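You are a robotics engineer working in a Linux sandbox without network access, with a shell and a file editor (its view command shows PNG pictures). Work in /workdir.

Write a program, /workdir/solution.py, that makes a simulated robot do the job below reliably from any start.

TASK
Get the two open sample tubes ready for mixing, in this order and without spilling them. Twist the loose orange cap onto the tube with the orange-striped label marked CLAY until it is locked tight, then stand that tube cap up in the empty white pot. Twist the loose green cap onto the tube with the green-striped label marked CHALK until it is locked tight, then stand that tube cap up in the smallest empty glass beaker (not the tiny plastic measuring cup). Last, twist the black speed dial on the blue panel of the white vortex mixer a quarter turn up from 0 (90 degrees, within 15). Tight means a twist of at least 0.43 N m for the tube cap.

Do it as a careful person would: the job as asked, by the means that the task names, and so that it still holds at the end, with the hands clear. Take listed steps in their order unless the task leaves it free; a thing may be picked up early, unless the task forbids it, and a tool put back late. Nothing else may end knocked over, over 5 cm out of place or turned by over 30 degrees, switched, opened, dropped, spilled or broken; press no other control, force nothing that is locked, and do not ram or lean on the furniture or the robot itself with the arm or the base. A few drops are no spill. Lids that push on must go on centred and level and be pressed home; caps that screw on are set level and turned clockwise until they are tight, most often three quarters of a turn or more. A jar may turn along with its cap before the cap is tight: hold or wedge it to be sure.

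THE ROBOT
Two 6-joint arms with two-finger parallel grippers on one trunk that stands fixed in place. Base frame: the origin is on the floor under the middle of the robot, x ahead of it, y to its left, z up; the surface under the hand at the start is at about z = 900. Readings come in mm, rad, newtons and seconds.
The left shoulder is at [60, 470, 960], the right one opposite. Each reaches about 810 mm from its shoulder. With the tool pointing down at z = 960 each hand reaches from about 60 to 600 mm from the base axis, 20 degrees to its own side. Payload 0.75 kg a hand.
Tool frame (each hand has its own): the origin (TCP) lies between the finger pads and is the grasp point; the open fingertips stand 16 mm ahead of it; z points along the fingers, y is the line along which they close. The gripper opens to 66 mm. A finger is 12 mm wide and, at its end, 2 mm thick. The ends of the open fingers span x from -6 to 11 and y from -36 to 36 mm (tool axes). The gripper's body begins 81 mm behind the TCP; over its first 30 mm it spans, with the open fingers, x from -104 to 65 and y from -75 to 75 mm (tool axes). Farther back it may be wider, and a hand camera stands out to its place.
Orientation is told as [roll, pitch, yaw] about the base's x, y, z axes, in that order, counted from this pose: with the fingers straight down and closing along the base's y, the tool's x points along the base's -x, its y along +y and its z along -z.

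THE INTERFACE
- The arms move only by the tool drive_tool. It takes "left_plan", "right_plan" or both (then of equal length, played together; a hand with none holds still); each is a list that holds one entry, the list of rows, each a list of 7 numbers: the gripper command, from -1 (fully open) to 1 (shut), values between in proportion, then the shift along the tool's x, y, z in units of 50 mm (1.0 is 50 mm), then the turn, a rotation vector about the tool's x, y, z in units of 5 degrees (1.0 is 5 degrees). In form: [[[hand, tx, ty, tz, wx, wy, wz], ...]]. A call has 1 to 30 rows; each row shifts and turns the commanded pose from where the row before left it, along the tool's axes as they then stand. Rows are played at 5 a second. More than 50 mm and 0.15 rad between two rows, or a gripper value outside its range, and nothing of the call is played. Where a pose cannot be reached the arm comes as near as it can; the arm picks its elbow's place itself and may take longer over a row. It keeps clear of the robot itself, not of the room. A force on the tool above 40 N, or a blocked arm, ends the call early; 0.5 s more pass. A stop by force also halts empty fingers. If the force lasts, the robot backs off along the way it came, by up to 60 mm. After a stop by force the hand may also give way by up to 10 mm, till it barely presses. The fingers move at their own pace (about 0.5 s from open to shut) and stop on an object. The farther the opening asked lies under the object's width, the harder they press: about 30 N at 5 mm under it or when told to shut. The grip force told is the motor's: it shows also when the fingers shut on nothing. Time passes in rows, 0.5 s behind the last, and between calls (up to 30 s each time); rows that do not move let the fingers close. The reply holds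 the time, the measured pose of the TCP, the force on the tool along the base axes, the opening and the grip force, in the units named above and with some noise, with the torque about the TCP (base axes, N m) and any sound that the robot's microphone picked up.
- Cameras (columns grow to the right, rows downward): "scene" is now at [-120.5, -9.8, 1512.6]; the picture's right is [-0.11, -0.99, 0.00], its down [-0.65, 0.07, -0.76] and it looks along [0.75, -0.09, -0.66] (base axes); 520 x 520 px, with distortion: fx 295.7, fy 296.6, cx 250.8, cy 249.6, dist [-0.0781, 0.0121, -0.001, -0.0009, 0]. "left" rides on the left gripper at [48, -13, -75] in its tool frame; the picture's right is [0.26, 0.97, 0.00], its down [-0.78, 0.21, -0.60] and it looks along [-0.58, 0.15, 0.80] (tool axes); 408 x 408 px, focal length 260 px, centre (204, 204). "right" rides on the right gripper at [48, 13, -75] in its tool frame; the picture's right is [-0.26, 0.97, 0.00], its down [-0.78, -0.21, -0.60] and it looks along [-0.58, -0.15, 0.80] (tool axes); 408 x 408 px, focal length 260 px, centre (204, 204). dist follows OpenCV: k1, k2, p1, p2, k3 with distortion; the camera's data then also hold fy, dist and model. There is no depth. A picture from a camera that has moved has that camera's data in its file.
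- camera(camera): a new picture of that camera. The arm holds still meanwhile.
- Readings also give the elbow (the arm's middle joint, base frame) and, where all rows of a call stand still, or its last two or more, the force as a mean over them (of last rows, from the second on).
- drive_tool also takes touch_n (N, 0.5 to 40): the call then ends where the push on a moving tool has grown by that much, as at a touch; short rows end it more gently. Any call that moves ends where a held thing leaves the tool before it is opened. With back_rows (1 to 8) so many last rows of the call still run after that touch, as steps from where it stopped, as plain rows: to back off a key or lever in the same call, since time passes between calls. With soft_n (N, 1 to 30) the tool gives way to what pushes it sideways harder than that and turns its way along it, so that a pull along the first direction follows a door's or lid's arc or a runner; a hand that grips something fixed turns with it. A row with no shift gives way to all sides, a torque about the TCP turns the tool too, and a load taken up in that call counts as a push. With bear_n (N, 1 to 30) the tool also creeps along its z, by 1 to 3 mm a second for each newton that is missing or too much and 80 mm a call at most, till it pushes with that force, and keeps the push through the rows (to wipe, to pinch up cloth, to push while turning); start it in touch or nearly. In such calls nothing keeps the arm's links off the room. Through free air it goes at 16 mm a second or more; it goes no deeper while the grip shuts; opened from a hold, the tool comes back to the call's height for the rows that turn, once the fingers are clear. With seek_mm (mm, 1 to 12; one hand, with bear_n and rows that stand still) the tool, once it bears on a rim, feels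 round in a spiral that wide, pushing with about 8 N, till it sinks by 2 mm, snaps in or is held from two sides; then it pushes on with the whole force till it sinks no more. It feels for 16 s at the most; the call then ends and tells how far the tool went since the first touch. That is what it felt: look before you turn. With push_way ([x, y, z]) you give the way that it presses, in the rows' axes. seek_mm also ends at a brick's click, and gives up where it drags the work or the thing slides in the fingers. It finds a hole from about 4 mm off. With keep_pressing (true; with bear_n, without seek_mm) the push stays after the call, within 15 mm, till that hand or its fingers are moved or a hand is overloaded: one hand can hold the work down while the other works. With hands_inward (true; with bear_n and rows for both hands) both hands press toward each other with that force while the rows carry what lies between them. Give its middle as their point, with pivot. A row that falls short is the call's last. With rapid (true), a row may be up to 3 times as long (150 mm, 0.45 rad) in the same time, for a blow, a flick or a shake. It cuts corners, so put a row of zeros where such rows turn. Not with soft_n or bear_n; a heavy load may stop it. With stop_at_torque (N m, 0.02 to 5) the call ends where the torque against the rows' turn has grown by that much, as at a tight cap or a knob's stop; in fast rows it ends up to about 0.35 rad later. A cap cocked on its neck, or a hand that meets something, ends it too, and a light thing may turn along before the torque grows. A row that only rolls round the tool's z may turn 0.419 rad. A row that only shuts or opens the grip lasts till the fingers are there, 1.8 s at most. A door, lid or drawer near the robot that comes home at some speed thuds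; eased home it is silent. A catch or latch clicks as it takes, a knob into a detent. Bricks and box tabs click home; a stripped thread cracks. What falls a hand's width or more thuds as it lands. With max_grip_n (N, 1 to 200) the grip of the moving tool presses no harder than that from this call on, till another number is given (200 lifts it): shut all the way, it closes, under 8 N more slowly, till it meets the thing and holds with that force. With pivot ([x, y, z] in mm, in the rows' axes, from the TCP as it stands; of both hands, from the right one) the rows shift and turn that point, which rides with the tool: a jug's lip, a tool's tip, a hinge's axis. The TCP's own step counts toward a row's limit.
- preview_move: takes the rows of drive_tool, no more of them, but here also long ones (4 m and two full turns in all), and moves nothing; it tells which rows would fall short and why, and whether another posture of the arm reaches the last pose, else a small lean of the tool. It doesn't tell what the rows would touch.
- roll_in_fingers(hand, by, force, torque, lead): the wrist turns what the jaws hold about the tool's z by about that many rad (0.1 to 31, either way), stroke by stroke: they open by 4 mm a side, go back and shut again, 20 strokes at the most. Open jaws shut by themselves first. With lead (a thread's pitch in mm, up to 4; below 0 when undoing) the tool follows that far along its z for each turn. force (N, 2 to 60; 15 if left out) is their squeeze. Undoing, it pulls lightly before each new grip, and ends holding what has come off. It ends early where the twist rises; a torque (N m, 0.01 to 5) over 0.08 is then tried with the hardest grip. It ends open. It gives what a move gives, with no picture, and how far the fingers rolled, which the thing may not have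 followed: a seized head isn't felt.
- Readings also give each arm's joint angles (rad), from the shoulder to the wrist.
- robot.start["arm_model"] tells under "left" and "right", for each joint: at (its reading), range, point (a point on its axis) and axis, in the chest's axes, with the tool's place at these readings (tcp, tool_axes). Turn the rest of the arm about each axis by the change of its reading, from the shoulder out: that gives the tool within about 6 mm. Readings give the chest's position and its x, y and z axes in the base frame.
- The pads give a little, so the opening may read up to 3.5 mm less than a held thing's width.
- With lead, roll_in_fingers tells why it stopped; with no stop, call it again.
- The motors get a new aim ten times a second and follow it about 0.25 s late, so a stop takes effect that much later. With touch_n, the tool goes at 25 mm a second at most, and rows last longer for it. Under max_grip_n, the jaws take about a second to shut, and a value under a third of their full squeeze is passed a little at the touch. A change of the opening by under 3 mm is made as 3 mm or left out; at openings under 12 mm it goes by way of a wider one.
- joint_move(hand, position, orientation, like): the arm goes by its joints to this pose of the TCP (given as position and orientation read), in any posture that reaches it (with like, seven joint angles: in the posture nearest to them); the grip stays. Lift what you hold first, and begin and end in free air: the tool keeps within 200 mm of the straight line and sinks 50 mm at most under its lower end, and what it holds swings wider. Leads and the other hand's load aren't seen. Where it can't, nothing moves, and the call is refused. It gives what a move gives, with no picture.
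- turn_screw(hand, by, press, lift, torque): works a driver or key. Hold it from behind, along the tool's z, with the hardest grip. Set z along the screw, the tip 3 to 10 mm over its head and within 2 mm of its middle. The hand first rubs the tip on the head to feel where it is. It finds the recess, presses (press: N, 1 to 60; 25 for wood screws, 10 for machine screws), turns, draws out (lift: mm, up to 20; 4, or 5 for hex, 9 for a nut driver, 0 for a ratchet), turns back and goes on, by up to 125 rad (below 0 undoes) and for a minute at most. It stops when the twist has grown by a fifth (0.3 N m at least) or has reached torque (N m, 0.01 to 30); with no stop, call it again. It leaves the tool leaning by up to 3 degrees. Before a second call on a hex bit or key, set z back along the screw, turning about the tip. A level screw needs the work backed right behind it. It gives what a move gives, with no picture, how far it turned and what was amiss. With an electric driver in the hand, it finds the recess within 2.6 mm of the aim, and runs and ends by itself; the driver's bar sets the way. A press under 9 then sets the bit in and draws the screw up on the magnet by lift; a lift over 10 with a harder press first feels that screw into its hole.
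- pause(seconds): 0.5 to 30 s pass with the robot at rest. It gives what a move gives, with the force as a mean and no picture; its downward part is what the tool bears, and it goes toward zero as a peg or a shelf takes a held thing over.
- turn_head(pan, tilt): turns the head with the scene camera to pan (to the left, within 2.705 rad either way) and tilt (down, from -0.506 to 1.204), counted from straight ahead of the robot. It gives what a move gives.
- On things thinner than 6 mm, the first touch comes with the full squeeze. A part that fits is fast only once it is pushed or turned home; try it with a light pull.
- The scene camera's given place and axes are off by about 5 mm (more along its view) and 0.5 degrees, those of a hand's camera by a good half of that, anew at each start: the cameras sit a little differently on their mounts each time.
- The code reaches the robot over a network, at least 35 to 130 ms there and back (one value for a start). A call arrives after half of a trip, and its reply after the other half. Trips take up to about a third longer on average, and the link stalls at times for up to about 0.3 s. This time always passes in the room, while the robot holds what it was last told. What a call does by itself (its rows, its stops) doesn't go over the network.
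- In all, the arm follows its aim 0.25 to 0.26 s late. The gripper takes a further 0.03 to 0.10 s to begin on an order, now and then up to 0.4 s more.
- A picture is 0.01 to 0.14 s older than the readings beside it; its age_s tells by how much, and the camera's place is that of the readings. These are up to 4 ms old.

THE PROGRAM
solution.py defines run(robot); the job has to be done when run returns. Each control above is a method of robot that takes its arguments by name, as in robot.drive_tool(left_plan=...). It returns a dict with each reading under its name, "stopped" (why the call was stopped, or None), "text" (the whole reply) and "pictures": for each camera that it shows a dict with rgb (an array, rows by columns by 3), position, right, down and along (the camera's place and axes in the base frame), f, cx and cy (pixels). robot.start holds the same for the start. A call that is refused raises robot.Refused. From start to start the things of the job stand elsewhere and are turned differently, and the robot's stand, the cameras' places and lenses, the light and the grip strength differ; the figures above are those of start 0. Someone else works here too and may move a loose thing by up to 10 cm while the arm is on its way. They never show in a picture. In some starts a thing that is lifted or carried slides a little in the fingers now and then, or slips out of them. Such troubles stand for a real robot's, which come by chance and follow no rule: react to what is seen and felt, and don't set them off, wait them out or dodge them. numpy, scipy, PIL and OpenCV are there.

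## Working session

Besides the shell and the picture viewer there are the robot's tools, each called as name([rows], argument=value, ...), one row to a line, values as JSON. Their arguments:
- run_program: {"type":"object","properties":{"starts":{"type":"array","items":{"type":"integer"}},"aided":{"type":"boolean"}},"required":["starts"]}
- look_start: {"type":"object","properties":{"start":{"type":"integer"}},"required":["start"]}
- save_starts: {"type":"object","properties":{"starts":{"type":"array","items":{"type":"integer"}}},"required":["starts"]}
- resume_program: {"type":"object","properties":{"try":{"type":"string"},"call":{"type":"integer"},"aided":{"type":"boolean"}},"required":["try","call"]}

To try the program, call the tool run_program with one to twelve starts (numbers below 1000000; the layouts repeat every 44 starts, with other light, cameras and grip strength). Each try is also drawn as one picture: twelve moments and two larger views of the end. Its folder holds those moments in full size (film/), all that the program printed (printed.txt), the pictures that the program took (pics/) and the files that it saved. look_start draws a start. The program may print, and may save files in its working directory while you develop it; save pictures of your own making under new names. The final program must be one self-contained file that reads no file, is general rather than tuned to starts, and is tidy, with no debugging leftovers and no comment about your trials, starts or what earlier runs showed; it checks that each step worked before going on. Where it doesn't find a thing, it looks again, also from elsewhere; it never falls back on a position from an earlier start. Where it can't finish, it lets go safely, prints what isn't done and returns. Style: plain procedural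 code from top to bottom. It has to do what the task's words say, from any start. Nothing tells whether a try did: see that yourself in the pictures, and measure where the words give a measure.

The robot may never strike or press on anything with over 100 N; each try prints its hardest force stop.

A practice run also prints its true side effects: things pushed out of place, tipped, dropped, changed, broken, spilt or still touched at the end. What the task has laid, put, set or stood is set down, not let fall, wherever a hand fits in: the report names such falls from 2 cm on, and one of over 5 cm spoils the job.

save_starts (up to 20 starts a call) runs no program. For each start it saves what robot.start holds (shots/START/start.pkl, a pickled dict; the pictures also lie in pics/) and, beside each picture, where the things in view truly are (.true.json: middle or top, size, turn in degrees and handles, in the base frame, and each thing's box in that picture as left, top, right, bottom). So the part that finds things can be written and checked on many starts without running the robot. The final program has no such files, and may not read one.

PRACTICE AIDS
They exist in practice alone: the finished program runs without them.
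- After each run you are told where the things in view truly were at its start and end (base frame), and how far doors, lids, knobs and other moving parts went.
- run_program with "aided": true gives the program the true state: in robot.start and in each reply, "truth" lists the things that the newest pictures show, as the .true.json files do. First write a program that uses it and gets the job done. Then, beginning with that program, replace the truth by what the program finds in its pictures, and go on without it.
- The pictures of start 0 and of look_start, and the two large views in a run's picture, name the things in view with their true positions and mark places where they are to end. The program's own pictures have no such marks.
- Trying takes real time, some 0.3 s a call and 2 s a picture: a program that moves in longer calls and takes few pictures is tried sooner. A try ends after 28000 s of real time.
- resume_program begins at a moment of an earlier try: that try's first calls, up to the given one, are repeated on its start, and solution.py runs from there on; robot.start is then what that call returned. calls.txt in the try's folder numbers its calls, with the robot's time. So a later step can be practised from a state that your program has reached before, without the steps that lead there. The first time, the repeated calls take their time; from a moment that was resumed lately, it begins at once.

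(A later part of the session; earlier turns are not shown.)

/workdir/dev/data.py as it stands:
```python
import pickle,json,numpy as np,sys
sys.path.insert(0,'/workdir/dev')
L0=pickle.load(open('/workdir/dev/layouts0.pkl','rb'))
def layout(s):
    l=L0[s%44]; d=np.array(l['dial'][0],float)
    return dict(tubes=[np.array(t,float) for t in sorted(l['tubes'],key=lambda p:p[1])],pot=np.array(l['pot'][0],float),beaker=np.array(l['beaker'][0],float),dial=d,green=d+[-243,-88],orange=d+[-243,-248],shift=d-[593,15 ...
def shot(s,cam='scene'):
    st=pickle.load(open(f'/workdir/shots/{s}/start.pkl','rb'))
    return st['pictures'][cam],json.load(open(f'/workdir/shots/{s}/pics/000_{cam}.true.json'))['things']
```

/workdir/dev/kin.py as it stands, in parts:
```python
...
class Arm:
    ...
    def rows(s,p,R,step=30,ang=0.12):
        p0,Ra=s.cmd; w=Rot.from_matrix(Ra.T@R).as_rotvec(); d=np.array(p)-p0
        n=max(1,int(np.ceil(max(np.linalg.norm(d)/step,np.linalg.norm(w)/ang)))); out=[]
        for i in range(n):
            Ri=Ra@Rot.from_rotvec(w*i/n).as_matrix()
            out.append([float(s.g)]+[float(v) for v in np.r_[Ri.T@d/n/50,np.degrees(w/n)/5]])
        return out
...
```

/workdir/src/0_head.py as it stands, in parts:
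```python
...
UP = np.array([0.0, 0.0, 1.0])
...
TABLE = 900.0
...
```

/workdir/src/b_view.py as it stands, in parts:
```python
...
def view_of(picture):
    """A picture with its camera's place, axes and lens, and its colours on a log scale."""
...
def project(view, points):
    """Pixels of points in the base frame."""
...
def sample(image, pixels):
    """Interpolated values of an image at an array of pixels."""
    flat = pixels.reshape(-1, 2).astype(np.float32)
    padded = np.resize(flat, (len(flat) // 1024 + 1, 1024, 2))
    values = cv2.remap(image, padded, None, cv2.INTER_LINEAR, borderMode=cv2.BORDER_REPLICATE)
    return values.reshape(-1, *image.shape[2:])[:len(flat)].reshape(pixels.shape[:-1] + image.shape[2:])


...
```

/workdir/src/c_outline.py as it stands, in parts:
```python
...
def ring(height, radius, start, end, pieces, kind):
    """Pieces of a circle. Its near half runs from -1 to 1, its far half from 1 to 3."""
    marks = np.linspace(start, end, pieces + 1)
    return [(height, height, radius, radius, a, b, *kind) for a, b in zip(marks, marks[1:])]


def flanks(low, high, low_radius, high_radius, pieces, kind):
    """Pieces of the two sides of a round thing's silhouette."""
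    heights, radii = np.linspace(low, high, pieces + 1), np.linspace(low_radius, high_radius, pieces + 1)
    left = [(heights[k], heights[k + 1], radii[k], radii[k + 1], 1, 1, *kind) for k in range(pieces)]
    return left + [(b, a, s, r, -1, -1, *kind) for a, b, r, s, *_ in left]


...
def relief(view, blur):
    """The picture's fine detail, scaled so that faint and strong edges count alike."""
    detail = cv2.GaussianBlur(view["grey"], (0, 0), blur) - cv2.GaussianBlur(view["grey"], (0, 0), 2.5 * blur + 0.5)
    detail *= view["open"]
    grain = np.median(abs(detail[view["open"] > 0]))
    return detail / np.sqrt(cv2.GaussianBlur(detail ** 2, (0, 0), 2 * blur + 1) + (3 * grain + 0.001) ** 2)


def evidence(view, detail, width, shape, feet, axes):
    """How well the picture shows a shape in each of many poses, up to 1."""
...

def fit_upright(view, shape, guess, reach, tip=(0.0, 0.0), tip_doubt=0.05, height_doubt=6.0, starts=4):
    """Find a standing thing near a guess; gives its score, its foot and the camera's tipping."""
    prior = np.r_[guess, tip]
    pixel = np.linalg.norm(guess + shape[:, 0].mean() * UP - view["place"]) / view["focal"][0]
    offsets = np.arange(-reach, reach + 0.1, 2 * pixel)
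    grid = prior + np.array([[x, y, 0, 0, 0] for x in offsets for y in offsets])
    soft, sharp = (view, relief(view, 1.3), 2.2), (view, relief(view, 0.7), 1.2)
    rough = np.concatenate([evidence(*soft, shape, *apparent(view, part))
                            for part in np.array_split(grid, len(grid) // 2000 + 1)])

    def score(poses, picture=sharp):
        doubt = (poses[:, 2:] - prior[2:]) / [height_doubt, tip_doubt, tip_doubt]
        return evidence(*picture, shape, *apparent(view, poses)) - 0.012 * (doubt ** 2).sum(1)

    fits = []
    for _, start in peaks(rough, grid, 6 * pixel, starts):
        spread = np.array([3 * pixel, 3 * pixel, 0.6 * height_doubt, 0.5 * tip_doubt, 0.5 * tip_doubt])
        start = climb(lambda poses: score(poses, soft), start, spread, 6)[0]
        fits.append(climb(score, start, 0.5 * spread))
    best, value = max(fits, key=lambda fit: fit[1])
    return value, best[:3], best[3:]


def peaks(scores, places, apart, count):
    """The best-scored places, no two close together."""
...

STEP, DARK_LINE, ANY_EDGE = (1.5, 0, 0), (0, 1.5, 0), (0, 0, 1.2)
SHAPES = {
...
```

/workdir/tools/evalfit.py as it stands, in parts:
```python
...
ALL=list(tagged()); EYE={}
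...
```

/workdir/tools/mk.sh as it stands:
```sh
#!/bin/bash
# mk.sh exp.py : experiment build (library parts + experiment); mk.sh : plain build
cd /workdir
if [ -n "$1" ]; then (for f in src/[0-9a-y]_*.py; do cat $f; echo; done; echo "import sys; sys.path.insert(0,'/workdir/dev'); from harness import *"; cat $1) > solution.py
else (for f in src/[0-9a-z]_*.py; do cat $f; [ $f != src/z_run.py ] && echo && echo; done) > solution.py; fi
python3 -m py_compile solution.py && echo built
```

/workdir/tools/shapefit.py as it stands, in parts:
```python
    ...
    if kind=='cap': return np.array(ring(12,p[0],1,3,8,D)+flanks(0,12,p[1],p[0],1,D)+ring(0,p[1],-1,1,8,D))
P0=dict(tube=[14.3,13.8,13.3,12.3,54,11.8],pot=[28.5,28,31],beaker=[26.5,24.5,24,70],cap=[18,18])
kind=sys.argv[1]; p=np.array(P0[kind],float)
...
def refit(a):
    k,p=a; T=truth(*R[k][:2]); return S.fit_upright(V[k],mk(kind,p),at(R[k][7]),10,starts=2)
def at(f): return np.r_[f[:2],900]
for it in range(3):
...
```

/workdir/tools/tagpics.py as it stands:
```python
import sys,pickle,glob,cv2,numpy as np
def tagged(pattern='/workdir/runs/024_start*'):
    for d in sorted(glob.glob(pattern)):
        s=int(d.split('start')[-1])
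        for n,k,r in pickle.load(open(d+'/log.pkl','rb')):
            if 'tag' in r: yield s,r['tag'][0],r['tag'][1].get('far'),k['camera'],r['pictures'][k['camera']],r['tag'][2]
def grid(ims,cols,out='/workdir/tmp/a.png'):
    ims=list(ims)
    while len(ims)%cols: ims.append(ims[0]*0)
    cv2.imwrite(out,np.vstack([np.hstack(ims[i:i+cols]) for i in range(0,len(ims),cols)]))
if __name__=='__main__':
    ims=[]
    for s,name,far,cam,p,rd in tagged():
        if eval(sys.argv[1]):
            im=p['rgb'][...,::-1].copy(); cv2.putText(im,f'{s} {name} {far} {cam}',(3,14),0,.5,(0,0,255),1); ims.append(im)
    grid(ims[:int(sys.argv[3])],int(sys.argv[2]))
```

```bash
cd /workdir; sed -i 's/prior = np.r_\[guess, tip\]/prior = np.r_[guess, tip]/; s/height_doubt=6.0/height_doubt=2.5/' src/c_outline.py; tools/mk.sh; sed -i 's/def at(f): return np.r_\[f\[:2\],900\]/def at(f): return np.r_[f[:2],903.5]/; s/S.fit_upright(V\[k\],mk(kind,p),at(R\[k\]\[7\]),10,starts=2)/S.fit_upright(V[k],mk(kind,p),at(T),20,starts=3)/; s/tube=\[14.3,13.8,13.3,12.3,54,11.8\]/tube=[14.1,14.3,13.1,12.4,55,12]/' tools/shapefit.py; python tools/shapefit.py tube; python tools/evalfit.py pot; cp tmp/a.png tmp/pot.png;  python tools/evalfit.py beaker; cp tmp/a.png tmp/beaker.png; python tools/evalfit.py cap; python - <<'E'
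import cv2,numpy as np
cv2.imwrite('/workdir/tmp/a.png',np.vstack([cv2.imread(f'/workdir/tmp/{n}.png')[:520] for n in ('pot','beaker')]+[cv2.imread('/workdir/tmp/a.png')[:260]]))
E
```

```text
built
0 [14.1, 14.3, 13.1, 12.4, 55.0, 12.0] score 0.593 min 0.39 err [-1.3 -0.3  3.4] [5.8 8.2 2.2] z by far [3.6, 2.9, 3.9]
1 [14.08, 14.67, 12.79, 12.29, 55.09, 11.93] score 0.599 min 0.27 err [-1.5 -0.1  3.7] [5.6 8.2 1.6] z by far [3.8, 3.4, 3.9]
2 [14.08, 14.78, 12.81, 12.19, 55.2, 11.88] score 0.601 min 0.27 err [-1.6  0.1  3.7] [5.9 8.3 1.6] z by far [3.9, 3.3, 3.8]

 10 chalk l | 0.65 -2 10 5 t -1.2 -1.8 | 0.69 0 12 3 t -0.6 -0.7 | 0.72 3 10 2 t -1.1 -1.0 
 10 clay r | 0.52 0 -5 3 t -0.4 -1.0 | 0.53 -7 -2 4 t 0.2 1.6 
 13 chalk l | 0.57 18 -4 3 t -2.8 -0.0 | 0.56 7 -4 0 t -2.7 1.2 | 0.27 3 4 5 t 2.5 2.5 
 13 clay r | 0.55 -5 2 4 t -1.0 -1.1 | 0.53 -6 -4 5 t -3.1 0.3 | 0.58 -1 -1 6 t -2.2 -1.3 
 15 chalk l | 0.47 -17 14 3 t 0.3 2.8 | 0.64 -2 8 2 t -0.1 0.7 | 0.62 2 6 2 t -1.0 0.0 
 15 clay r | 0.71 -5 -7 3 t 0.1 -2.4 | 0.63 -4 -12 3 t -0.6 -0.8 | 0.54 -2 -12 2 t -1.2 0.9 
 2 chalk l | 0.58 4 0 3 t -0.3 -1.4 | 0.59 0 3 5 t 0.6 -0.0 | 0.65 2 2 5 t 0.5 -0.8 
 2 clay r | 0.69 -8 3 5 t -1.1 -0.1 | 0.63 -7 -1 5 t -1.9 0.9 | 0.64 -3 -2 4 t -1.8 0.2 
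 22 clay l | 0.52 0 10 3 t 1.9 -2.3 | 0.62 -4 9 5 t 2.1 -0.2 | 0.54 0 8 6 t 1.6 -0.9 
 22 chalk l | 0.52 1 7 3 t 1.7 -2.4 | 0.68 -4 7 5 t 1.9 -0.6 | 0.75 -1 6 4 t 1.8 -0.7 
 23 clay l | 0.59 -14 12 3 t 2.1 1.9 | 0.64 -2 8 4 t 1.7 0.5 | 0.63 2 6 4 t 1.0 -0.6 
 23 chalk l | 0.53 11 8 4 t 1.8 -3.1 | 0.55 -4 5 3 t 1.2 0.9 | 0.74 0 5 5 t 1.4 -0.1 
 29 clay r | 0.57 -18 -10 5 t -1.5 1.5 | 0.58 -7 -8 4 t -1.4 0.8 | 0.62 -2 -7 4 t -0.6 -0.6 
 29 chalk r | 0.68 -12 -6 6 t -0.5 0.2 | 0.64 -5 -7 4 t -1.2 0.3 | 0.67 -1 -6 3 t -0.6 -0.7 
 30 clay r | 0.49 15 31 5 t 6.5 -0.6 | 0.40 4 -3 -2 t -1.2 0.9 
 30 chalk r | 0.74 0 -4 5 t -0.0 0.8 | 0.62 -1 -2 5 t -0.3 1.6 | 0.53 0 -1 5 t 0.3 1.6 
 35 clay r | 0.58 -7 -7 5 t 0.3 0.4 | 0.64 -4 -6 5 t 0.2 0.9 | 0.59 0 -4 3 t 0.5 -0.0 
 35 chalk r | 0.50 -9 -9 5 t 0.1 1.0 | 0.58 -3 -7 5 t 0.2 1.0 | 0.66 0 -5 3 t 0.4 0.4 
 39 clay r | 0.48 4 -12 0 t -1.1 -3.8 | 0.63 -5 -11 2 t -0.6 -1.1 | 0.66 -1 -11 2 t -0.5 -1.6 
 39 chalk r | 0.49 -8 -14 4 t -0.4 -1.4 | 0.69 0 -14 3 t -0.1 -1.5 | 0.70 3 -13 3 t -0.3 -1.9 
 43 chalk l | 0.58 -6 3 5 t -0.6 -0.6 | 0.63 -3 7 5 t 0.5 0.0 | 0.70 1 6 5 t -0.0 -0.5 
 43 clay r | 0.55 5 -5 2 t -1.2 -2.9 | 0.47 -1 -2 -1 t -0.3 -0.6 | 0.71 0 -5 5 t -1.2 -1.2 
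 6 chalk l | 0.59 -1 8 5 t -0.1 0.1 | 0.72 0 7 5 t 0.4 0.8 | 0.73 2 5 4 t 0.4 -0.0 
 6 clay r | 0.57 -4 7 4 t -0.4 0.0 | 0.58 -1 5 2 t -0.2 0.0 35 20.647542715072632 24

 10 pot r | 0.75 -3 -3 2 t -0.3 0.0 | 0.83 -2 -2 3 t -0.0 -0.3 
 13 pot r | 0.80 -9 -4 1 t -1.6 0.9 | 0.80 -3 -6 6 t -2.3 -0.7 | 0.72 -1 -4 8 t -2.1 -1.0 
 15 pot r | 0.82 -2 -15 0 t 0.9 -0.9 | 0.90 4 -18 1 t -0.0 -1.5 | 0.88 7 -15 2 t -0.0 -2.4 
 2 pot r | 0.85 -9 -4 2 t -1.6 0.2 | 0.86 -5 -5 4 t -1.8 0.1 | 0.80 -1 -3 6 t -1.1 -0.6 
 22 pot r | 0.86 -2 -11 2 t -1.3 -0.2 | 0.86 2 -9 4 t -1.1 -0.8 | 0.85 3 -5 4 t -0.5 -1.4 
 23 pot r | 0.73 -10 -4 3 t 1.3 4.5 | 0.74 -5 2 7 t 2.5 3.2 | 0.72 -1 3 8 t 3.9 2.2 
 29 pot r | 0.83 -7 -9 2 t -0.5 -0.4 | 0.90 -5 -10 3 t -0.4 -0.1 | 0.84 -1 -8 5 t -0.0 -0.8 
 30 pot r | 0.78 -7 2 2 t 1.5 2.5 | 0.79 -2 0 6 t 0.2 0.9 | 0.77 1 1 7 t 0.6 0.0 
 35 pot r | 0.77 -3 -8 1 t 0.1 0.5 | 0.83 0 -7 3 t 0.7 0.0 | 0.82 3 -4 4 t 1.1 -0.9 
 39 pot r | 0.82 -4 -16 0 t -0.4 -1.5 | 0.88 2 -18 1 t -0.8 -1.6 | 0.88 6 -15 1 t -0.8 -2.7 
 43 pot l | 0.82 1 12 2 t 1.1 -1.1 | 0.87 1 7 3 t -0.3 -0.6 | 0.82 5 5 5 t -0.1 -1.6 
 6 pot r | 0.77 -13 1 5 t 0.1 2.3 | 0.81 -8 0 7 t 0.6 1.3 | 0.66 -2 -1 10 t 0.7 0.2 33 19.61257791519165 24

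 10 beaker r | 0.37 4 -6 -1 t -0.8 -0.8 | 0.40 1 -3 -2 t -0.7 0.2 | 0.50 -2 -5 -3 t -2.1 0.9 
 13 beaker l | 0.45 -9 -5 0 t -2.5 5.3 | 0.43 -4 4 0 t 1.3 4.3 | 0.59 5 3 2 t 0.3 0.9 
 15 beaker r | 0.41 3 -12 -2 t 0.6 -1.9 | 0.47 6 -15 -2 t -0.3 -2.0 
 2 beaker r | 0.53 -6 -10 -2 t -3.0 -0.3 | 0.57 -3 -3 -2 t -1.0 -0.4 | 0.60 -1 -2 -1 t -0.9 -0.5 
 22 beaker l | 0.46 -4 5 0 t 0.3 -0.1 | 0.48 1 7 -1 t 1.0 -0.4 | 0.58 -5 0 -2 t -0.5 2.0 
 23 beaker l | 0.43 2 -3 -2 t -1.4 -0.4 | 0.53 3 6 -1 t 1.1 -0.4 
 29 beaker r | 0.47 2 -9 -1 t -1.2 -1.4 | 0.51 1 -16 -2 t -3.6 -0.7 | 0.63 -5 -6 -1 t -0.4 1.8 
 30 beaker r | 0.44 -6 -11 -1 t -2.6 2.2 | 0.45 -3 -5 0 t -2.0 1.9 | 0.55 -6 7 1 t 2.3 3.0 
 35 beaker r | 0.36 -1 -4 0 t 1.5 0.4 | 0.40 2 -8 0 t 0.2 0.3 | 0.54 -2 -14 -3 t -3.1 2.0 
 39 beaker r | 0.43 6 -15 -1 t -0.4 -2.8 | 0.45 8 -14 -3 t -0.1 -2.4 
 43 beaker l | 0.42 3 11 -1 t 0.4 -1.0 | 0.44 5 7 -1 t -0.4 -0.7 | 0.59 4 12 -1 t 1.9 -0.1 
 6 beaker l | 0.39 3 -2 0 t -1.0 0.3 | 0.49 2 -1 -1 t -0.7 1.1 | 0.57 -10 2 -2 t 1.2 4.7 36 19.85422921180725 24

 10 orange r | 0.87 -6 -3 -3 t 0.4 2.2 | 0.87 1 -3 -2 t -0.6 0.2 
 13 green l | 0.94 7 6 -1 t 0.9 -0.1 | 0.92 3 -1 -2 t -1.5 0.8 
 13 orange r | 0.95 -3 2 -1 t -0.5 -0.3 | 0.91 -2 0 1 t -1.1 -0.2 
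 15 green l | 0.92 1 16 -1 t 2.7 -0.5 | 0.89 2 7 -3 t 1.4 -0.6 
 15 orange r | 0.95 -9 -2 -1 t -0.3 0.6 | 0.92 -1 -4 -1 t -1.1 -1.2 
 2 orange r | 0.95 -3 0 -1 t -0.5 0.6 | 0.94 0 -1 -1 t 0.3 -0.4 
 2 green r | 0.96 -3 0 -1 t 0.3 0.7 
 22 orange l | 0.91 -5 5 -1 t 1.7 -0.4 | 0.88 -1 3 -1 t 2.0 -2.1 
 22 green l | 0.93 -6 2 -1 t 1.5 0.3 | 0.93 -2 1 -1 t 2.0 -0.4 
 23 orange l | 0.93 -5 4 -1 t 0.9 0.4 
 23 green l | 0.94 -6 0 -1 t 0.6 0.6 | 0.92 -1 2 -1 t 1.3 -1.8 
 29 orange r | 0.95 -6 2 -1 t -0.4 0.7 
 29 green r | 0.96 -5 2 -1 t 0.7 0.9 
 30 green l | 0.91 1 26 -2 t 3.7 1.1 
 30 orange r | 0.93 -2 -1 -2 t 0.5 1.2 
 35 orange r | 0.91 -3 -5 -2 t 0.6 1.5 | 0.90 3 -5 -2 t 0.0 -0.8 
 35 green r | 0.93 -1 -8 -2 t -0.0 1.2 | 0.91 4 -6 -2 t 0.5 -0.4 
 39 orange r | 0.93 -7 -1 -1 t 1.0 0.7 
 39 green r | 0.95 -3 -7 0 t 0.6 0.3 
 43 orange l | 0.93 -2 4 -1 t 0.8 -0.1 
 43 green l | 0.94 -4 2 -1 t 1.2 0.1 
 6 green l | 0.92 2 12 -2 t 2.0 -0.1 | 0.87 3 5 -3 t 0.7 -0.8 
 6 orange r | 0.95 -2 8 -1 t 0.4 0.3 | 0.92 -2 6 0 t 0.2 0.5 
```

View /workdir/tmp/a.png

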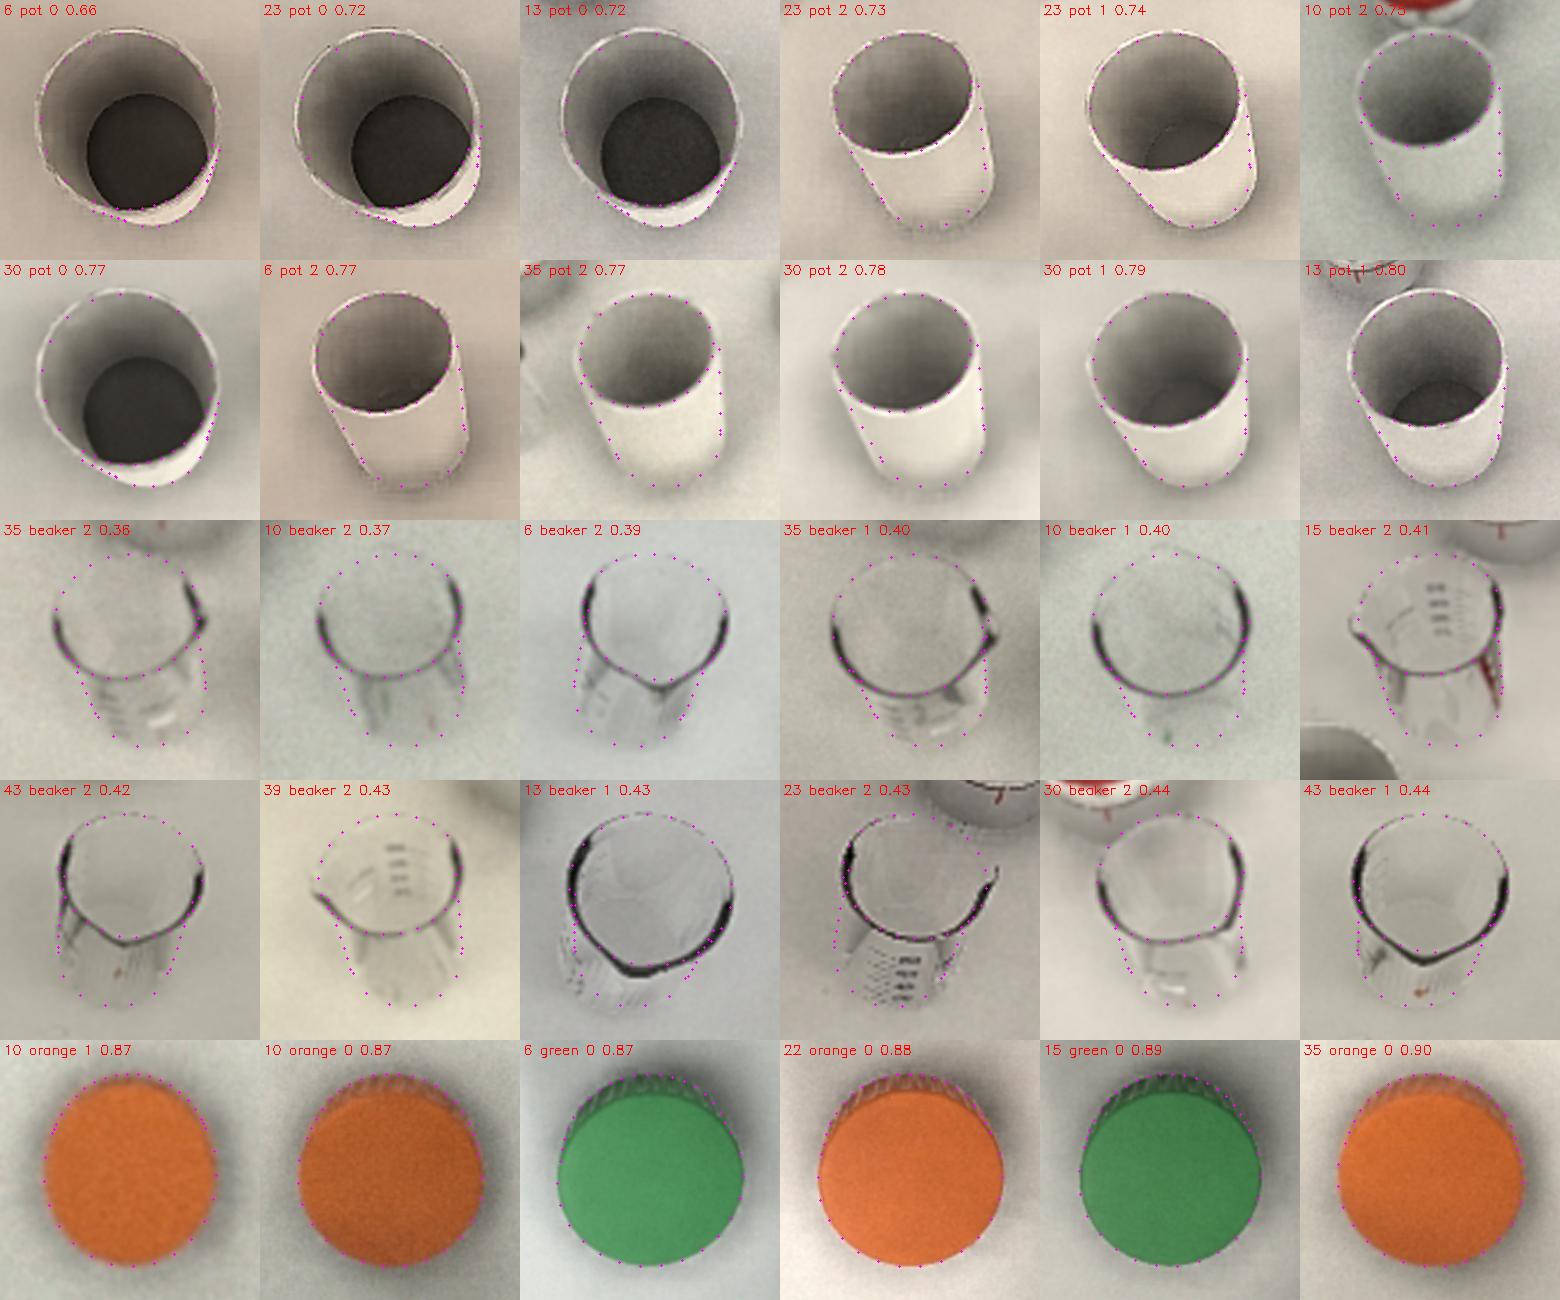

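```bash
cd /workdir; python - <<'E'
s=open('src/c_outline.py').read()
a=s.index('STEP, DARK_LINE')
s=s[:a]+'''DARKER, BRIGHTER, DARK_LINE, ANY_EDGE = (1.5, 0, 0), (-1.5, 0, 0), (0, 1.5, 0), (0, 0, 1.2)
SHAPES = {
    "tube": np.array(ring(110, 14.1, 1, 3, 6, DARKER) + flanks(70, 110, 14.4, 14.1, 2, DARKER)
                     + flanks(0, 40, 12.3, 13, 2, BRIGHTER) + ring(0, 12.3, -1, 1, 3, BRIGHTER)
                     + ring(55, 12, 1, 3, 4, DARKER) + ring(55, 12, -1, 1, 2, DARKER)),
    "pot": np.array(ring(90, 28.5, -1, 3, 12, DARKER) + ring(0, 28, -1, 1, 3, ANY_EDGE)
                    + flanks(5, 85, 28, 31, 2, ANY_EDGE)),
    "beaker": np.array(ring(70, 26.5, -1, 1, 6, DARK_LINE) + ring(70, 26.5, 1, 3, 6, DARK_LINE)
                       + flanks(5, 65, 24.5, 24.5, 2, ANY_EDGE) + ring(0, 24, -1, 1, 2, ANY_EDGE)),
    "cap": np.array(ring(12, 18, 1, 3, 8, DARKER) + flanks(0, 12, 18, 18, 1, DARKER)
                    + ring(0, 18, -1, 1, 8, DARKER)),
}
'''
open('src/c_outline.py','w').write(s)
E
tools/mk.sh; cat > tools/scenemean.py <<'E'
import sys;sys.path.insert(0,'/workdir/tools')
from evalfit import *
def scenes():
    by={}
    for s,name,far,cam,p,rd in ALL:
        if cam=='scene': by.setdefault(s,[]).append(p)
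    for s,ps in by.items(): yield s,dict(ps[0],rgb=np.mean([p['rgb'] for p in ps],0))
if __name__=='__main__':
  ims=[]
  for s,p in list(scenes())[:8]:
    v=S.view_of(p); d=S.relief(v,.6)
    im=np.hstack([p['rgb'][190:330,110:410,::-1].astype(np.uint8),cv2.cvtColor(np.clip(128+d[190:330,110:410]*70,0,255).astype(np.uint8),8)]) if 0 else p['rgb'][170:330,90:430,::-1].astype(np.uint8)
    ims.append(cv2.resize(im,None,fx=2.4,fy=2.4,interpolation=cv2.INTER_CUBIC))
  grid(ims,2)
E
python tools/scenemean.py
```

```text
built
```

View /workdir/tmp/a.png

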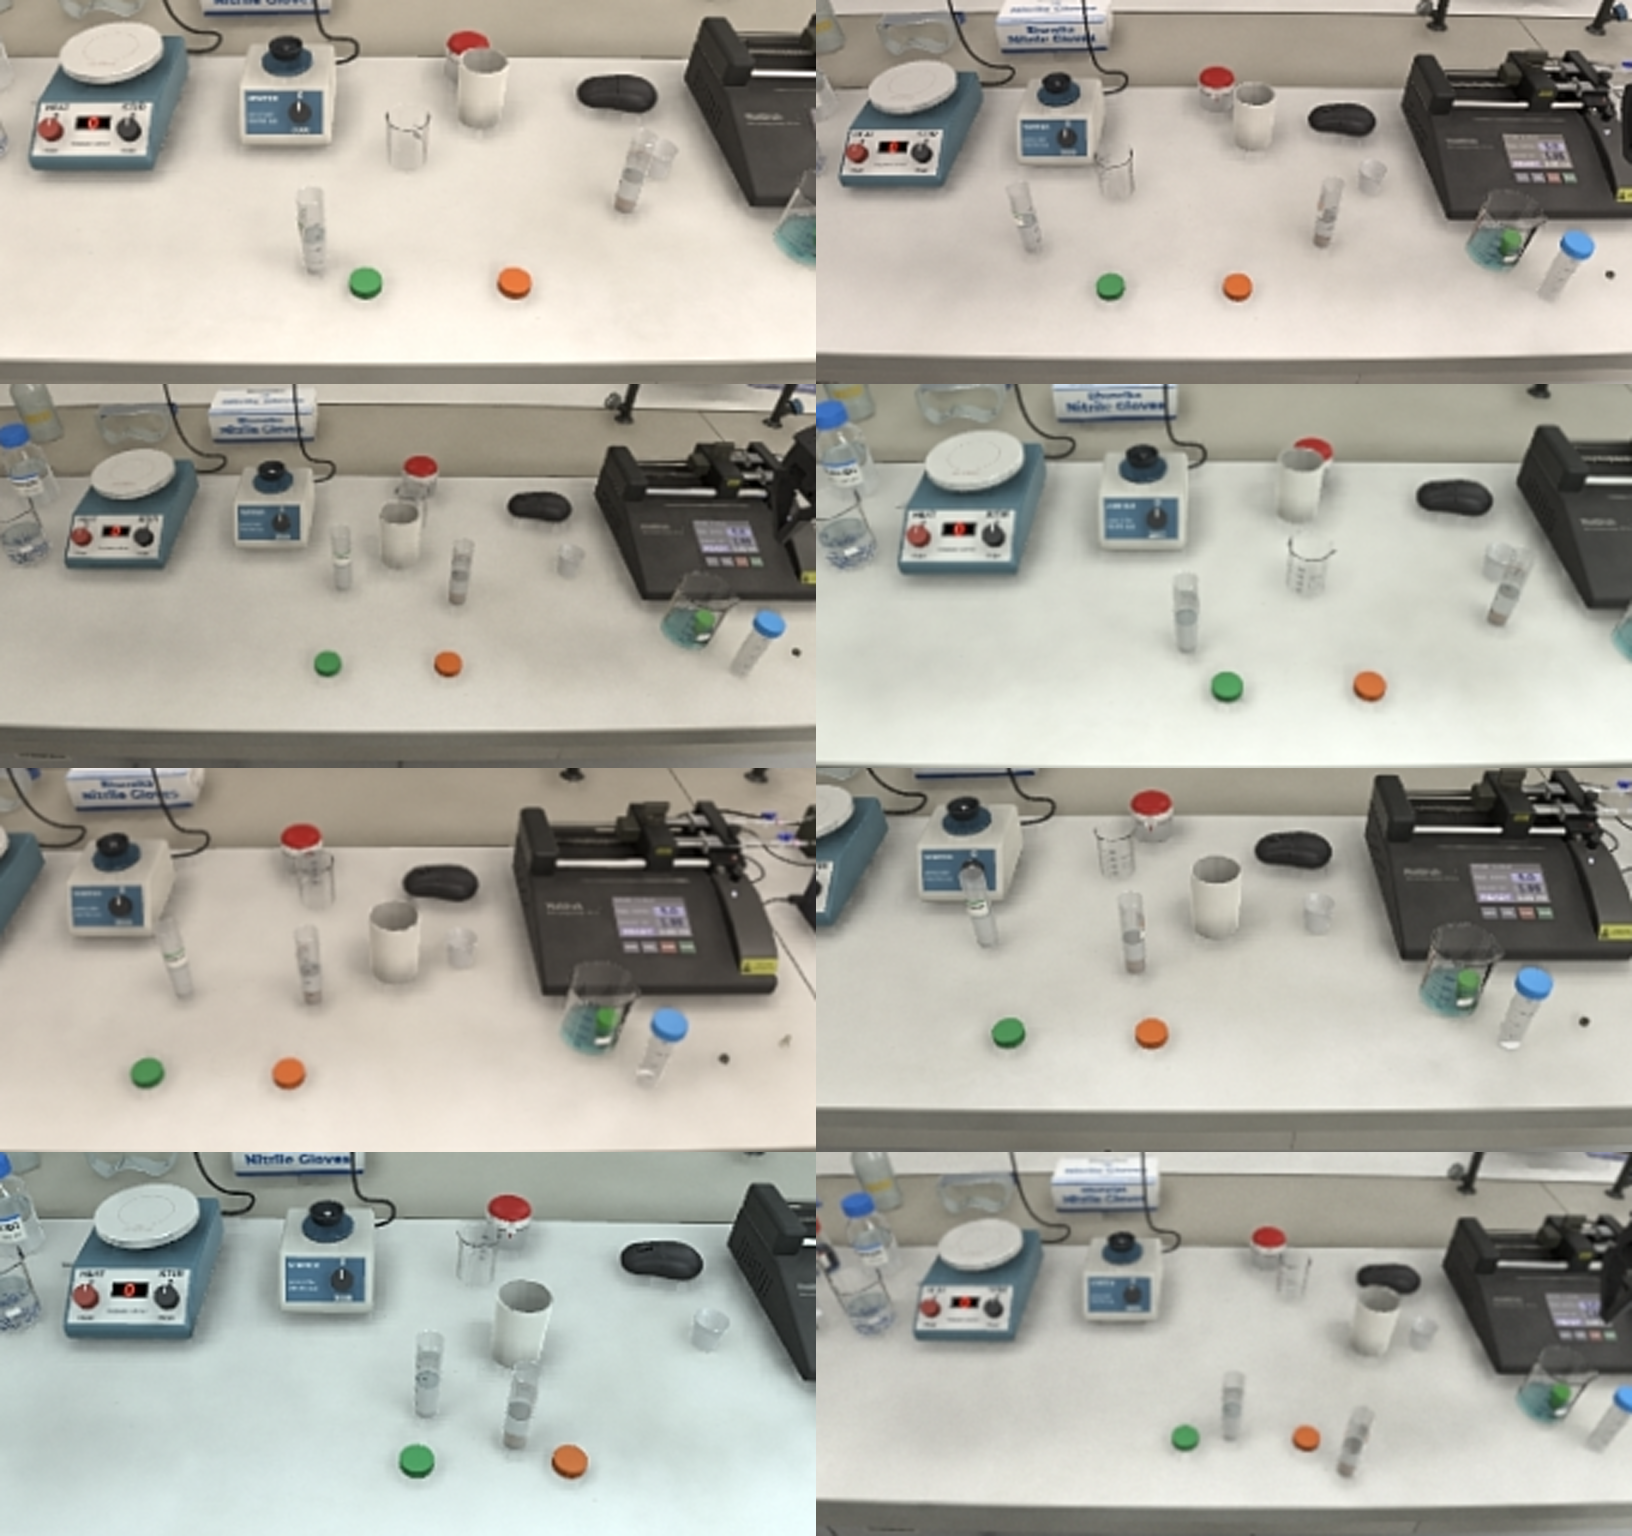

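```bash
cd /workdir; cat > src/d_survey.py <<'E'
# ---------------------------------------------------------------- surveying the bench

CELL = 5.0
GRID = np.stack(np.meshgrid(np.arange(100, 900, CELL), np.arange(-800, 800, CELL), [TABLE], indexing="ij"), -1)[:, :, 0]


def disc(radius):
    return cv2.getStructuringElement(cv2.MORPH_ELLIPSE, (2 * radius + 1,) * 2)


def bare_table(view):
    """Mask of the pixels that show the bare table top, and the picture's colours relative to the table's."""
    colours = cv2.GaussianBlur(view["colours"], (0, 0), 0.8)
    middle = np.median(sample(colours, project(view, GRID[50:100, 100:220])).reshape(-1, 3), 0)
    slope = np.linalg.norm(np.gradient(colours.mean(2) - cv2.GaussianBlur(colours.mean(2), (0, 0), 5)), axis=0)
    rough = cv2.GaussianBlur(slope, (0, 0), 1.0)
    limit = 0.004 + 2 * np.median(sample(rough, project(view, GRID[50:100, 100:220])))
    tint = colours - middle
    plain = (rough < limit) & (abs(tint.mean(2)) < 0.35) & (np.ptp(tint, axis=2) < 0.08)
    _, labels = cv2.connectedComponents(cv2.morphologyEx(plain.astype(np.uint8), cv2.MORPH_OPEN, disc(2)), connectivity=4)
    votes = np.bincount(sample(labels.astype(np.float32), np.round(project(view, GRID[50:100, 100:220]))).astype(int).ravel())
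    bare = (labels == votes[1:].argmax() + 1).astype(np.float32)
    spread = cv2.GaussianBlur(bare, (0, 0), 12)[..., None] + 1e-3
    table = (cv2.GaussianBlur(colours * bare[..., None], (0, 0), 12) + 1e-3 * middle) / spread
    return cv2.dilate(bare, disc(2)), view["colours"] - table
E
tools/mk.sh; cat > tools/evalbare.py <<'E'
import sys;sys.path.insert(0,'/workdir/tools')
from scenemean import *
ims=[]
for s,p in list(scenes()):
    v=S.view_of(p); bare,t=S.bare_table(v)
    im=p['rgb'][...,::-1].astype(np.uint8).copy(); im[bare<.5]=im[bare<.5]*[.6,.6,1]
    ims.append(cv2.resize(im[160:360],None,fx=1.5,fy=1.5))
grid(ims,2)
E
python tools/evalbare.py
```

```text
built
```

View /workdir/tmp/a.png

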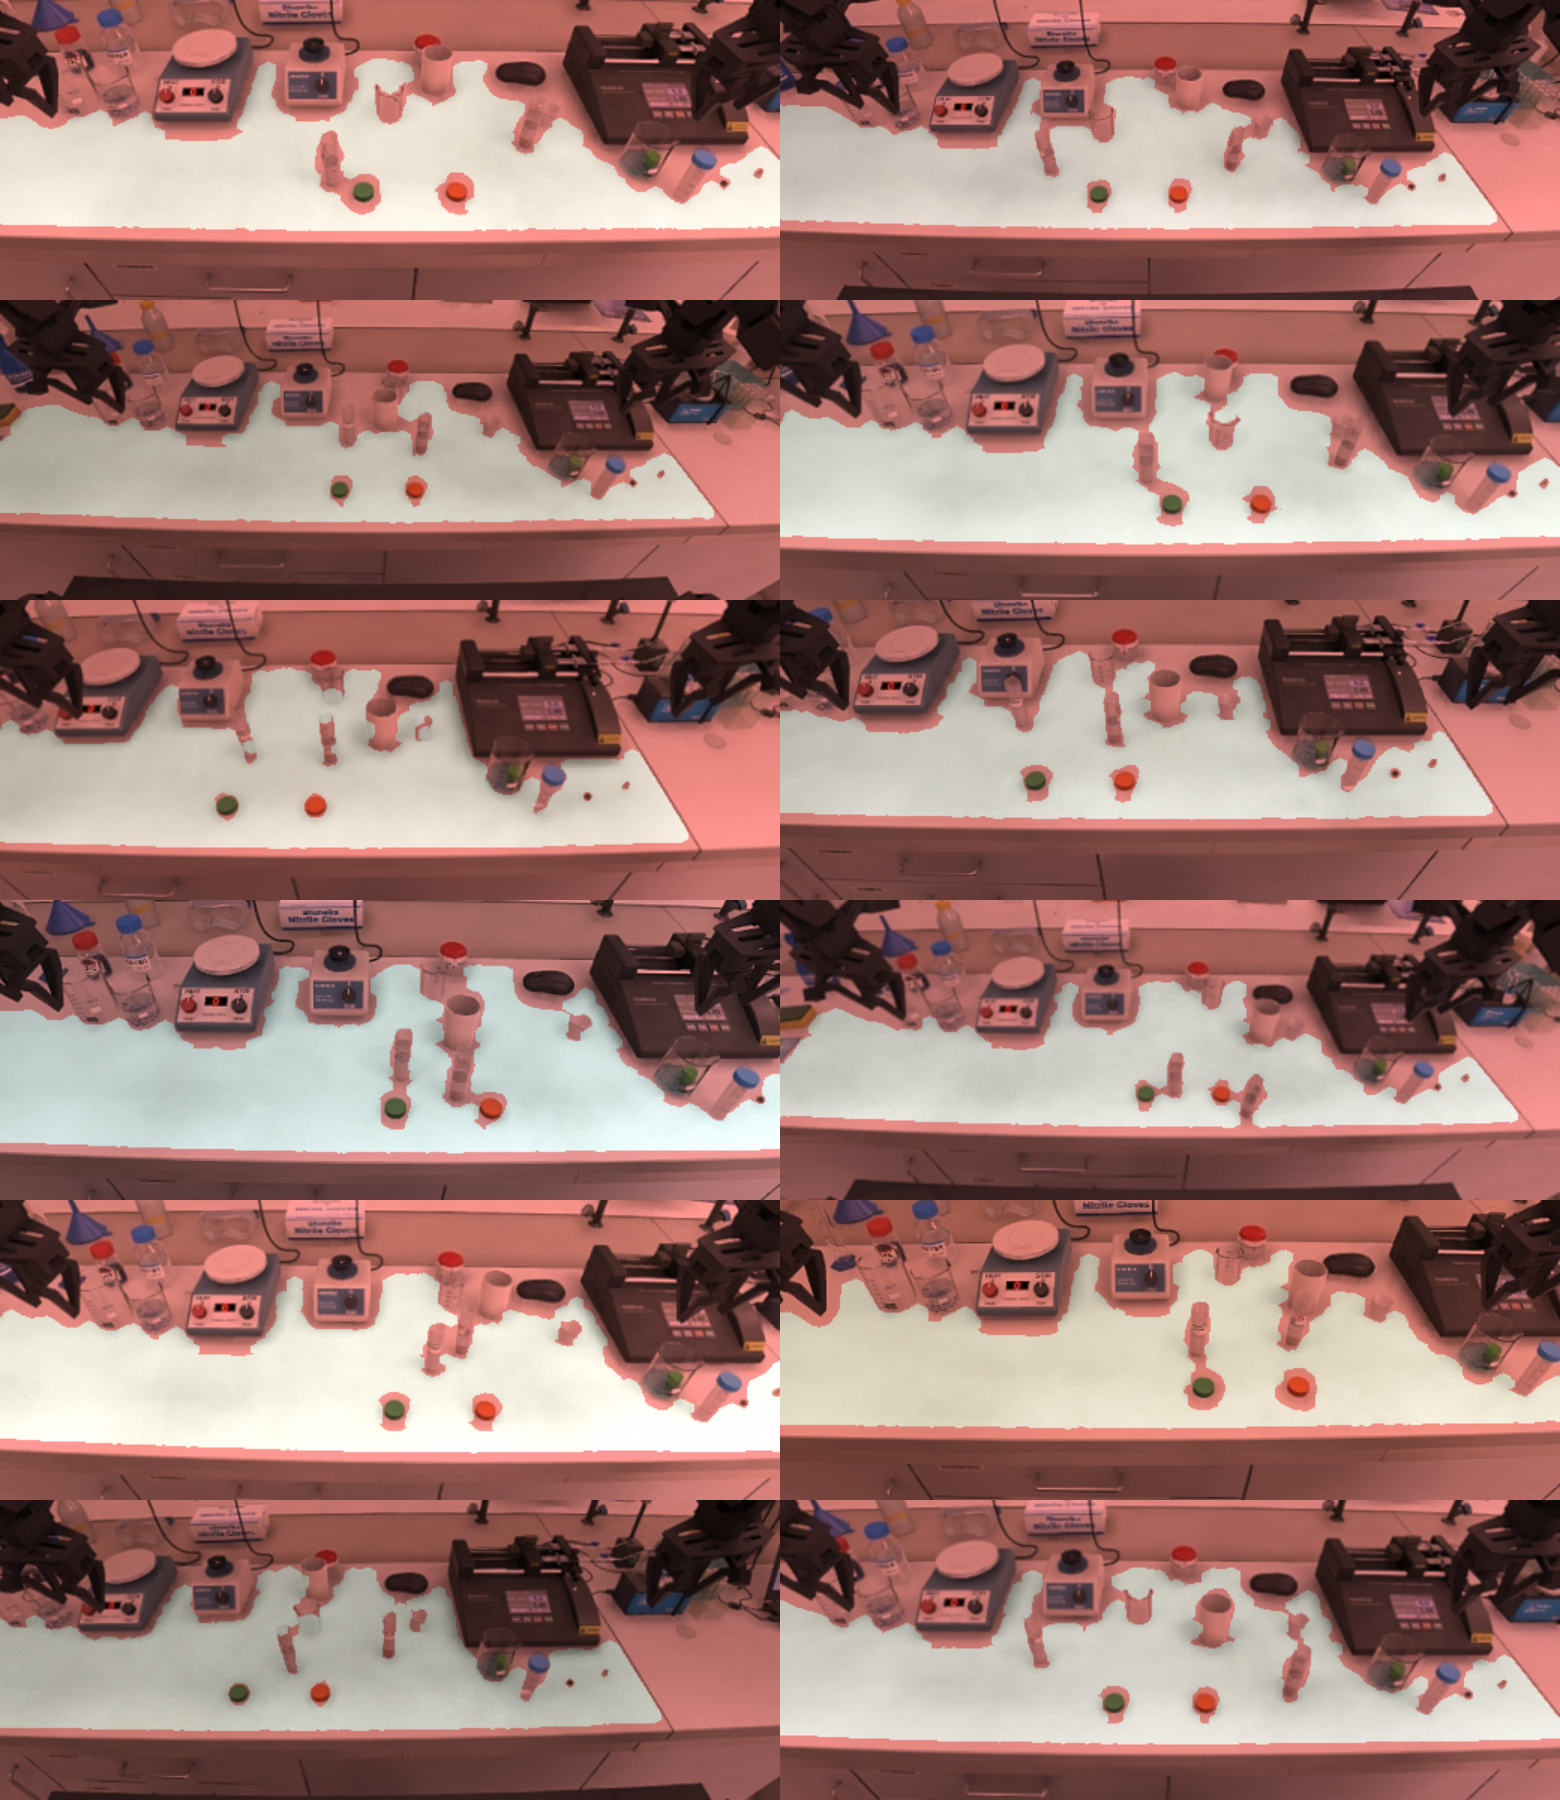

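```bash
cd /workdir; cat > src/d_survey.py <<'E'
# ---------------------------------------------------------------- surveying the bench

CELL = 5.0
GRID = np.stack(np.meshgrid(np.arange(100, 900, CELL), np.arange(-800, 800, CELL), [TABLE], indexing="ij"), -1)[:, :, 0]


def disc(radius):
    return cv2.getStructuringElement(cv2.MORPH_ELLIPSE, (2 * radius + 1,) * 2)


def bare_table(view):
    """Mask of the pixels that show the bare table top, and the picture's colours relative to the table's."""
    ahead = np.round(project(view, GRID[50:100, 100:220].reshape(-1, 3)))
    colours = cv2.GaussianBlur(view["colours"], (0, 0), 0.9)
    detail = (colours - cv2.GaussianBlur(view["colours"], (0, 0), 2.0)).mean(2)
    rough = np.sqrt(cv2.GaussianBlur(detail ** 2, (0, 0), 1.2))
    usual = np.median(sample(colours, ahead), 0)
    plain = ((rough < 0.003 + 2 * np.median(sample(rough, ahead)))
             & (abs((colours - usual).mean(2)) < 0.35) & (np.ptp(colours - usual, axis=2) < 0.08))
    plain = cv2.morphologyEx(plain.astype(np.uint8), cv2.MORPH_OPEN, disc(2))
    labels = cv2.connectedComponents(plain, connectivity=4)[1].astype(np.float32)
    bare = (labels == np.bincount(sample(labels, ahead).astype(int))[1:].argmax() + 1).astype(np.float32)
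    weight = cv2.GaussianBlur(bare, (0, 0), 8)[..., None] + 1e-3
    table = (cv2.GaussianBlur(colours * bare[..., None], (0, 0), 8) + 1e-3 * usual) / weight
    return cv2.dilate(bare, disc(2)), view["colours"] - table


def likely_places(view, kind, feet, count):
    """The places on the table where a picture best shows a kind of thing, with their scores."""
    detail = relief(view, 0.6)
    scores = np.concatenate([evidence(view, detail, 1.1, SHAPES[kind], part, UP[None])
                             for part in np.array_split(feet, len(feet) // 2000 + 1)])
    return peaks(scores, feet, 40, count)
E
tools/mk.sh; cat > tools/evalsurvey.py <<'E'
import sys;sys.path.insert(0,'/workdir/tools')
from scenemean import *
from data import shot
ring,flanks=S.ring,S.flanks
D,B,L,E=(1.5,0,0),(-1.5,0,0),(0,1.5,0),(0,0,1.2)
V=dict(
 t1=ring(110,14.1,1,3,2,D)+flanks(0,110,13,14,4,D)+ring(0,13,-1,1,2,D),
 t2=ring(110,14.1,1,3,2,D)+flanks(0,110,13,14,4,D)+ring(0,13,-1,1,2,D)+ring(55,12,1,3,2,D),
 t3=ring(110,14.1,1,3,2,D)+flanks(0,110,12,13,3,D)+ring(0,12,-1,1,1,D)+ring(55,11,1,3,1,D),
 p1=list(S.SHAPES['pot']), p2=ring(90,27,-1,3,8,D)+ring(0,29,-1,1,3,D)+flanks(5,85,29,31,2,E), p3=ring(90,27,-1,3,8,D),
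 b1=list(S.SHAPES['beaker']), b2=ring(70,26.5,-1,1,4,L)+flanks(5,70,23,24,2,L), b3=ring(70,26,-1,1,4,L)+ring(70,26,1,3,2,D)+flanks(5,70,24.5,25,2,D)+ring(0,24,-1,1,2,D))
V={k:v for k,v in V.items() if k[0] in sys.argv[1]}
for k in V: S.SHAPES[k]=np.array(V[k])
DATA=list(scenes())+[(s,shot(s)[0]) for s in range(44,132,2)]
def one(a):
    s,p=a; v=S.view_of(p); bare,tint=S.bare_table(v); l=layout(s); out={}
    feet=np.stack(np.meshgrid(np.arange(270,800,4.),np.arange(-460,460,2.5),[900.]),-1).reshape(-1,3)
    lum=cv2.GaussianBlur(tint.mean(2),(0,0),1.5); near=cv2.dilate(bare,S.disc(18)); solid=cv2.dilate(1-bare,S.disc(3))
    px=S.project(v,feet+[0,0,20]); feet=feet[(S.sample(lum,px)>-.45)&(S.sample(near,px)>.5)&(S.sample(solid,px)>.5)&(S.sample(near,S.project(v,feet+[0,0,70]))>.5)]
    for k in V:
        T=[np.r_[t,900] for t in {'t':l['tubes'],'p':[l['pot']],'b':[l['beaker']]}[k[0]]]
        c=S.likely_places(v,k,feet,12); rows=[]
        for t in T:
            if S.sample(lum,S.project(v,t+np.outer([0,30,60,90,110] if k[0]=='t' else [0,30,60],[0,0,1]))).min()<-1.2 and s>43: continue
            hit=[j for j,(sc,f) in enumerate(c) if np.linalg.norm((f-t)/[1.6,1,1])<20]
            false=[sc for sc,f in c if min(np.linalg.norm((f-u)/[1.6,1,1]) for u in T)>=20]
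            rows.append((s,c[hit[0]][0],max(false),sum(x>c[hit[0]][0] for x in false),*(c[hit[0]][1]-t)[:2]) if hit else (s,0,max(false),12,0,0))
        out[k]=rows
    return out
t=time.time(); R=Pool(2).map(one,DATA); print(time.time()-t)
for k in V:
    a=np.array(sum([r[k] for r in R],[])); print(k,len(a),'true %.2f false %.2f'%(a[:,1].mean(),a[:,2].mean()),'ranks',np.bincount(a[:,3].astype(int)),'err',a[:,4:].mean(0),a[:,4:].std(0),'bad',a[a[:,3]>1,0].astype(int))
E
python tools/evalsurvey.py tpb
```

```text
builtmultiprocessing.pool.RemoteTraceback: 
"""
Traceback (most recent call last):
  File "/workdir/tools/evalsurvey.py", line 22, in one
    c=S.likely_places(v,k,feet,12); rows=[]
  File "/workdir/solution.py", line 457, in likely_places
    scores = np.concatenate([evidence(view, detail, 1.1, SHAPES[kind], part, UP[None])
                             ~~~~~~~~^^^^^^^^^^^^^^^^^^^^^^^^^^^^^^^^^^^^^^^^^^^^^^^^^
  File "/workdir/solution.py", line 349, in evidence
    pixels = outline(view, shape, feet, axes)
  File "/workdir/solution.py", line 334, in outline
    frame = np.stack([unit(toward), np.cross(axes, unit(toward)), axes], 1)
ValueError: all input arrays must have the same shape
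"""

The above exception was the direct cause of the following exception:

Traceback (most recent call last):
  File "/workdir/tools/evalsurvey.py", line 30, in <module>
    t=time.time(); R=Pool(2).map(one,DATA); print(time.time()-t)
                     ~~~~~~~~~~~^^^^^^^^^^
ValueError: all input arrays must have the same shape
```

```bash
cd /workdir; sed -i 's/part, UP\[None\])/part, 0 * part + UP)/' src/d_survey.py; tools/mk.sh; python tools/evalsurvey.py tpb
```

```text
built
189.99650812149048
t1 109 true 0.67 false 0.51 ranks [98  3  3  1  0  0  1  0  0  0  1  0  2] err [0.1 2.4] [9.1 5. ] bad [ 23  39  54  68  72  96 106 110]
t2 109 true 0.66 false 0.45 ranks [104   1   1   0   1   0   0   0   0   0   0   0   2] err [-0.7  2.5] [8.8 5. ] bad [ 23  39  96 110]
t3 109 true 0.68 false 0.46 ranks [102   2   2   0   0   1   0   0   0   0   0   0   2] err [-1.1  2.6] [8.8 5.2] bad [ 23  39  94  96 110]
p1 54 true 0.57 false 0.55 ranks [39  3  2  1  1  0  1  0  0  0  0  0  7] err [-3.4  2.8] [10.   5.7] bad [ 48  52  62  66  72  78  84  96 110 118 122 124]
p2 54 true 0.57 false 0.45 ranks [42  2  1  1  1  0  0  0  0  0  0  1  6] err [-3.7  2.9] [10.3  5.6] bad [ 52  62  66  78  84  96 110 118 122 124]
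p3 54 true 0.61 false 0.82 ranks [11 29  0  0  1  0  0  0  1  1  0  1 10] err [-2.   2.2] [9.1 5.8] bad [ 10  48  52  62  66  72  74  78  84  96 110 118 122 124]
b1 55 true 0.48 false 0.44 ranks [35 12  4  2  0  0  0  1  0  0  0  0  1] err [-2.4  3.3] [9.9 5.2] bad [ 15  30  43  44  66  76 116 120]
b2 55 true 0.60 false 0.38 ranks [52  1  0  0  0  0  0  0  0  0  0  0  2] err [-1.5  3. ] [9.9 5.1] bad [15 76]
b3 55 true 0.51 false 0.41 ranks [48  1  1  2  0  1  0  1  0  0  0  0  1] err [-3.5  3. ] [9.9 5.2] bad [ 15  43  44  76 100 112]
```

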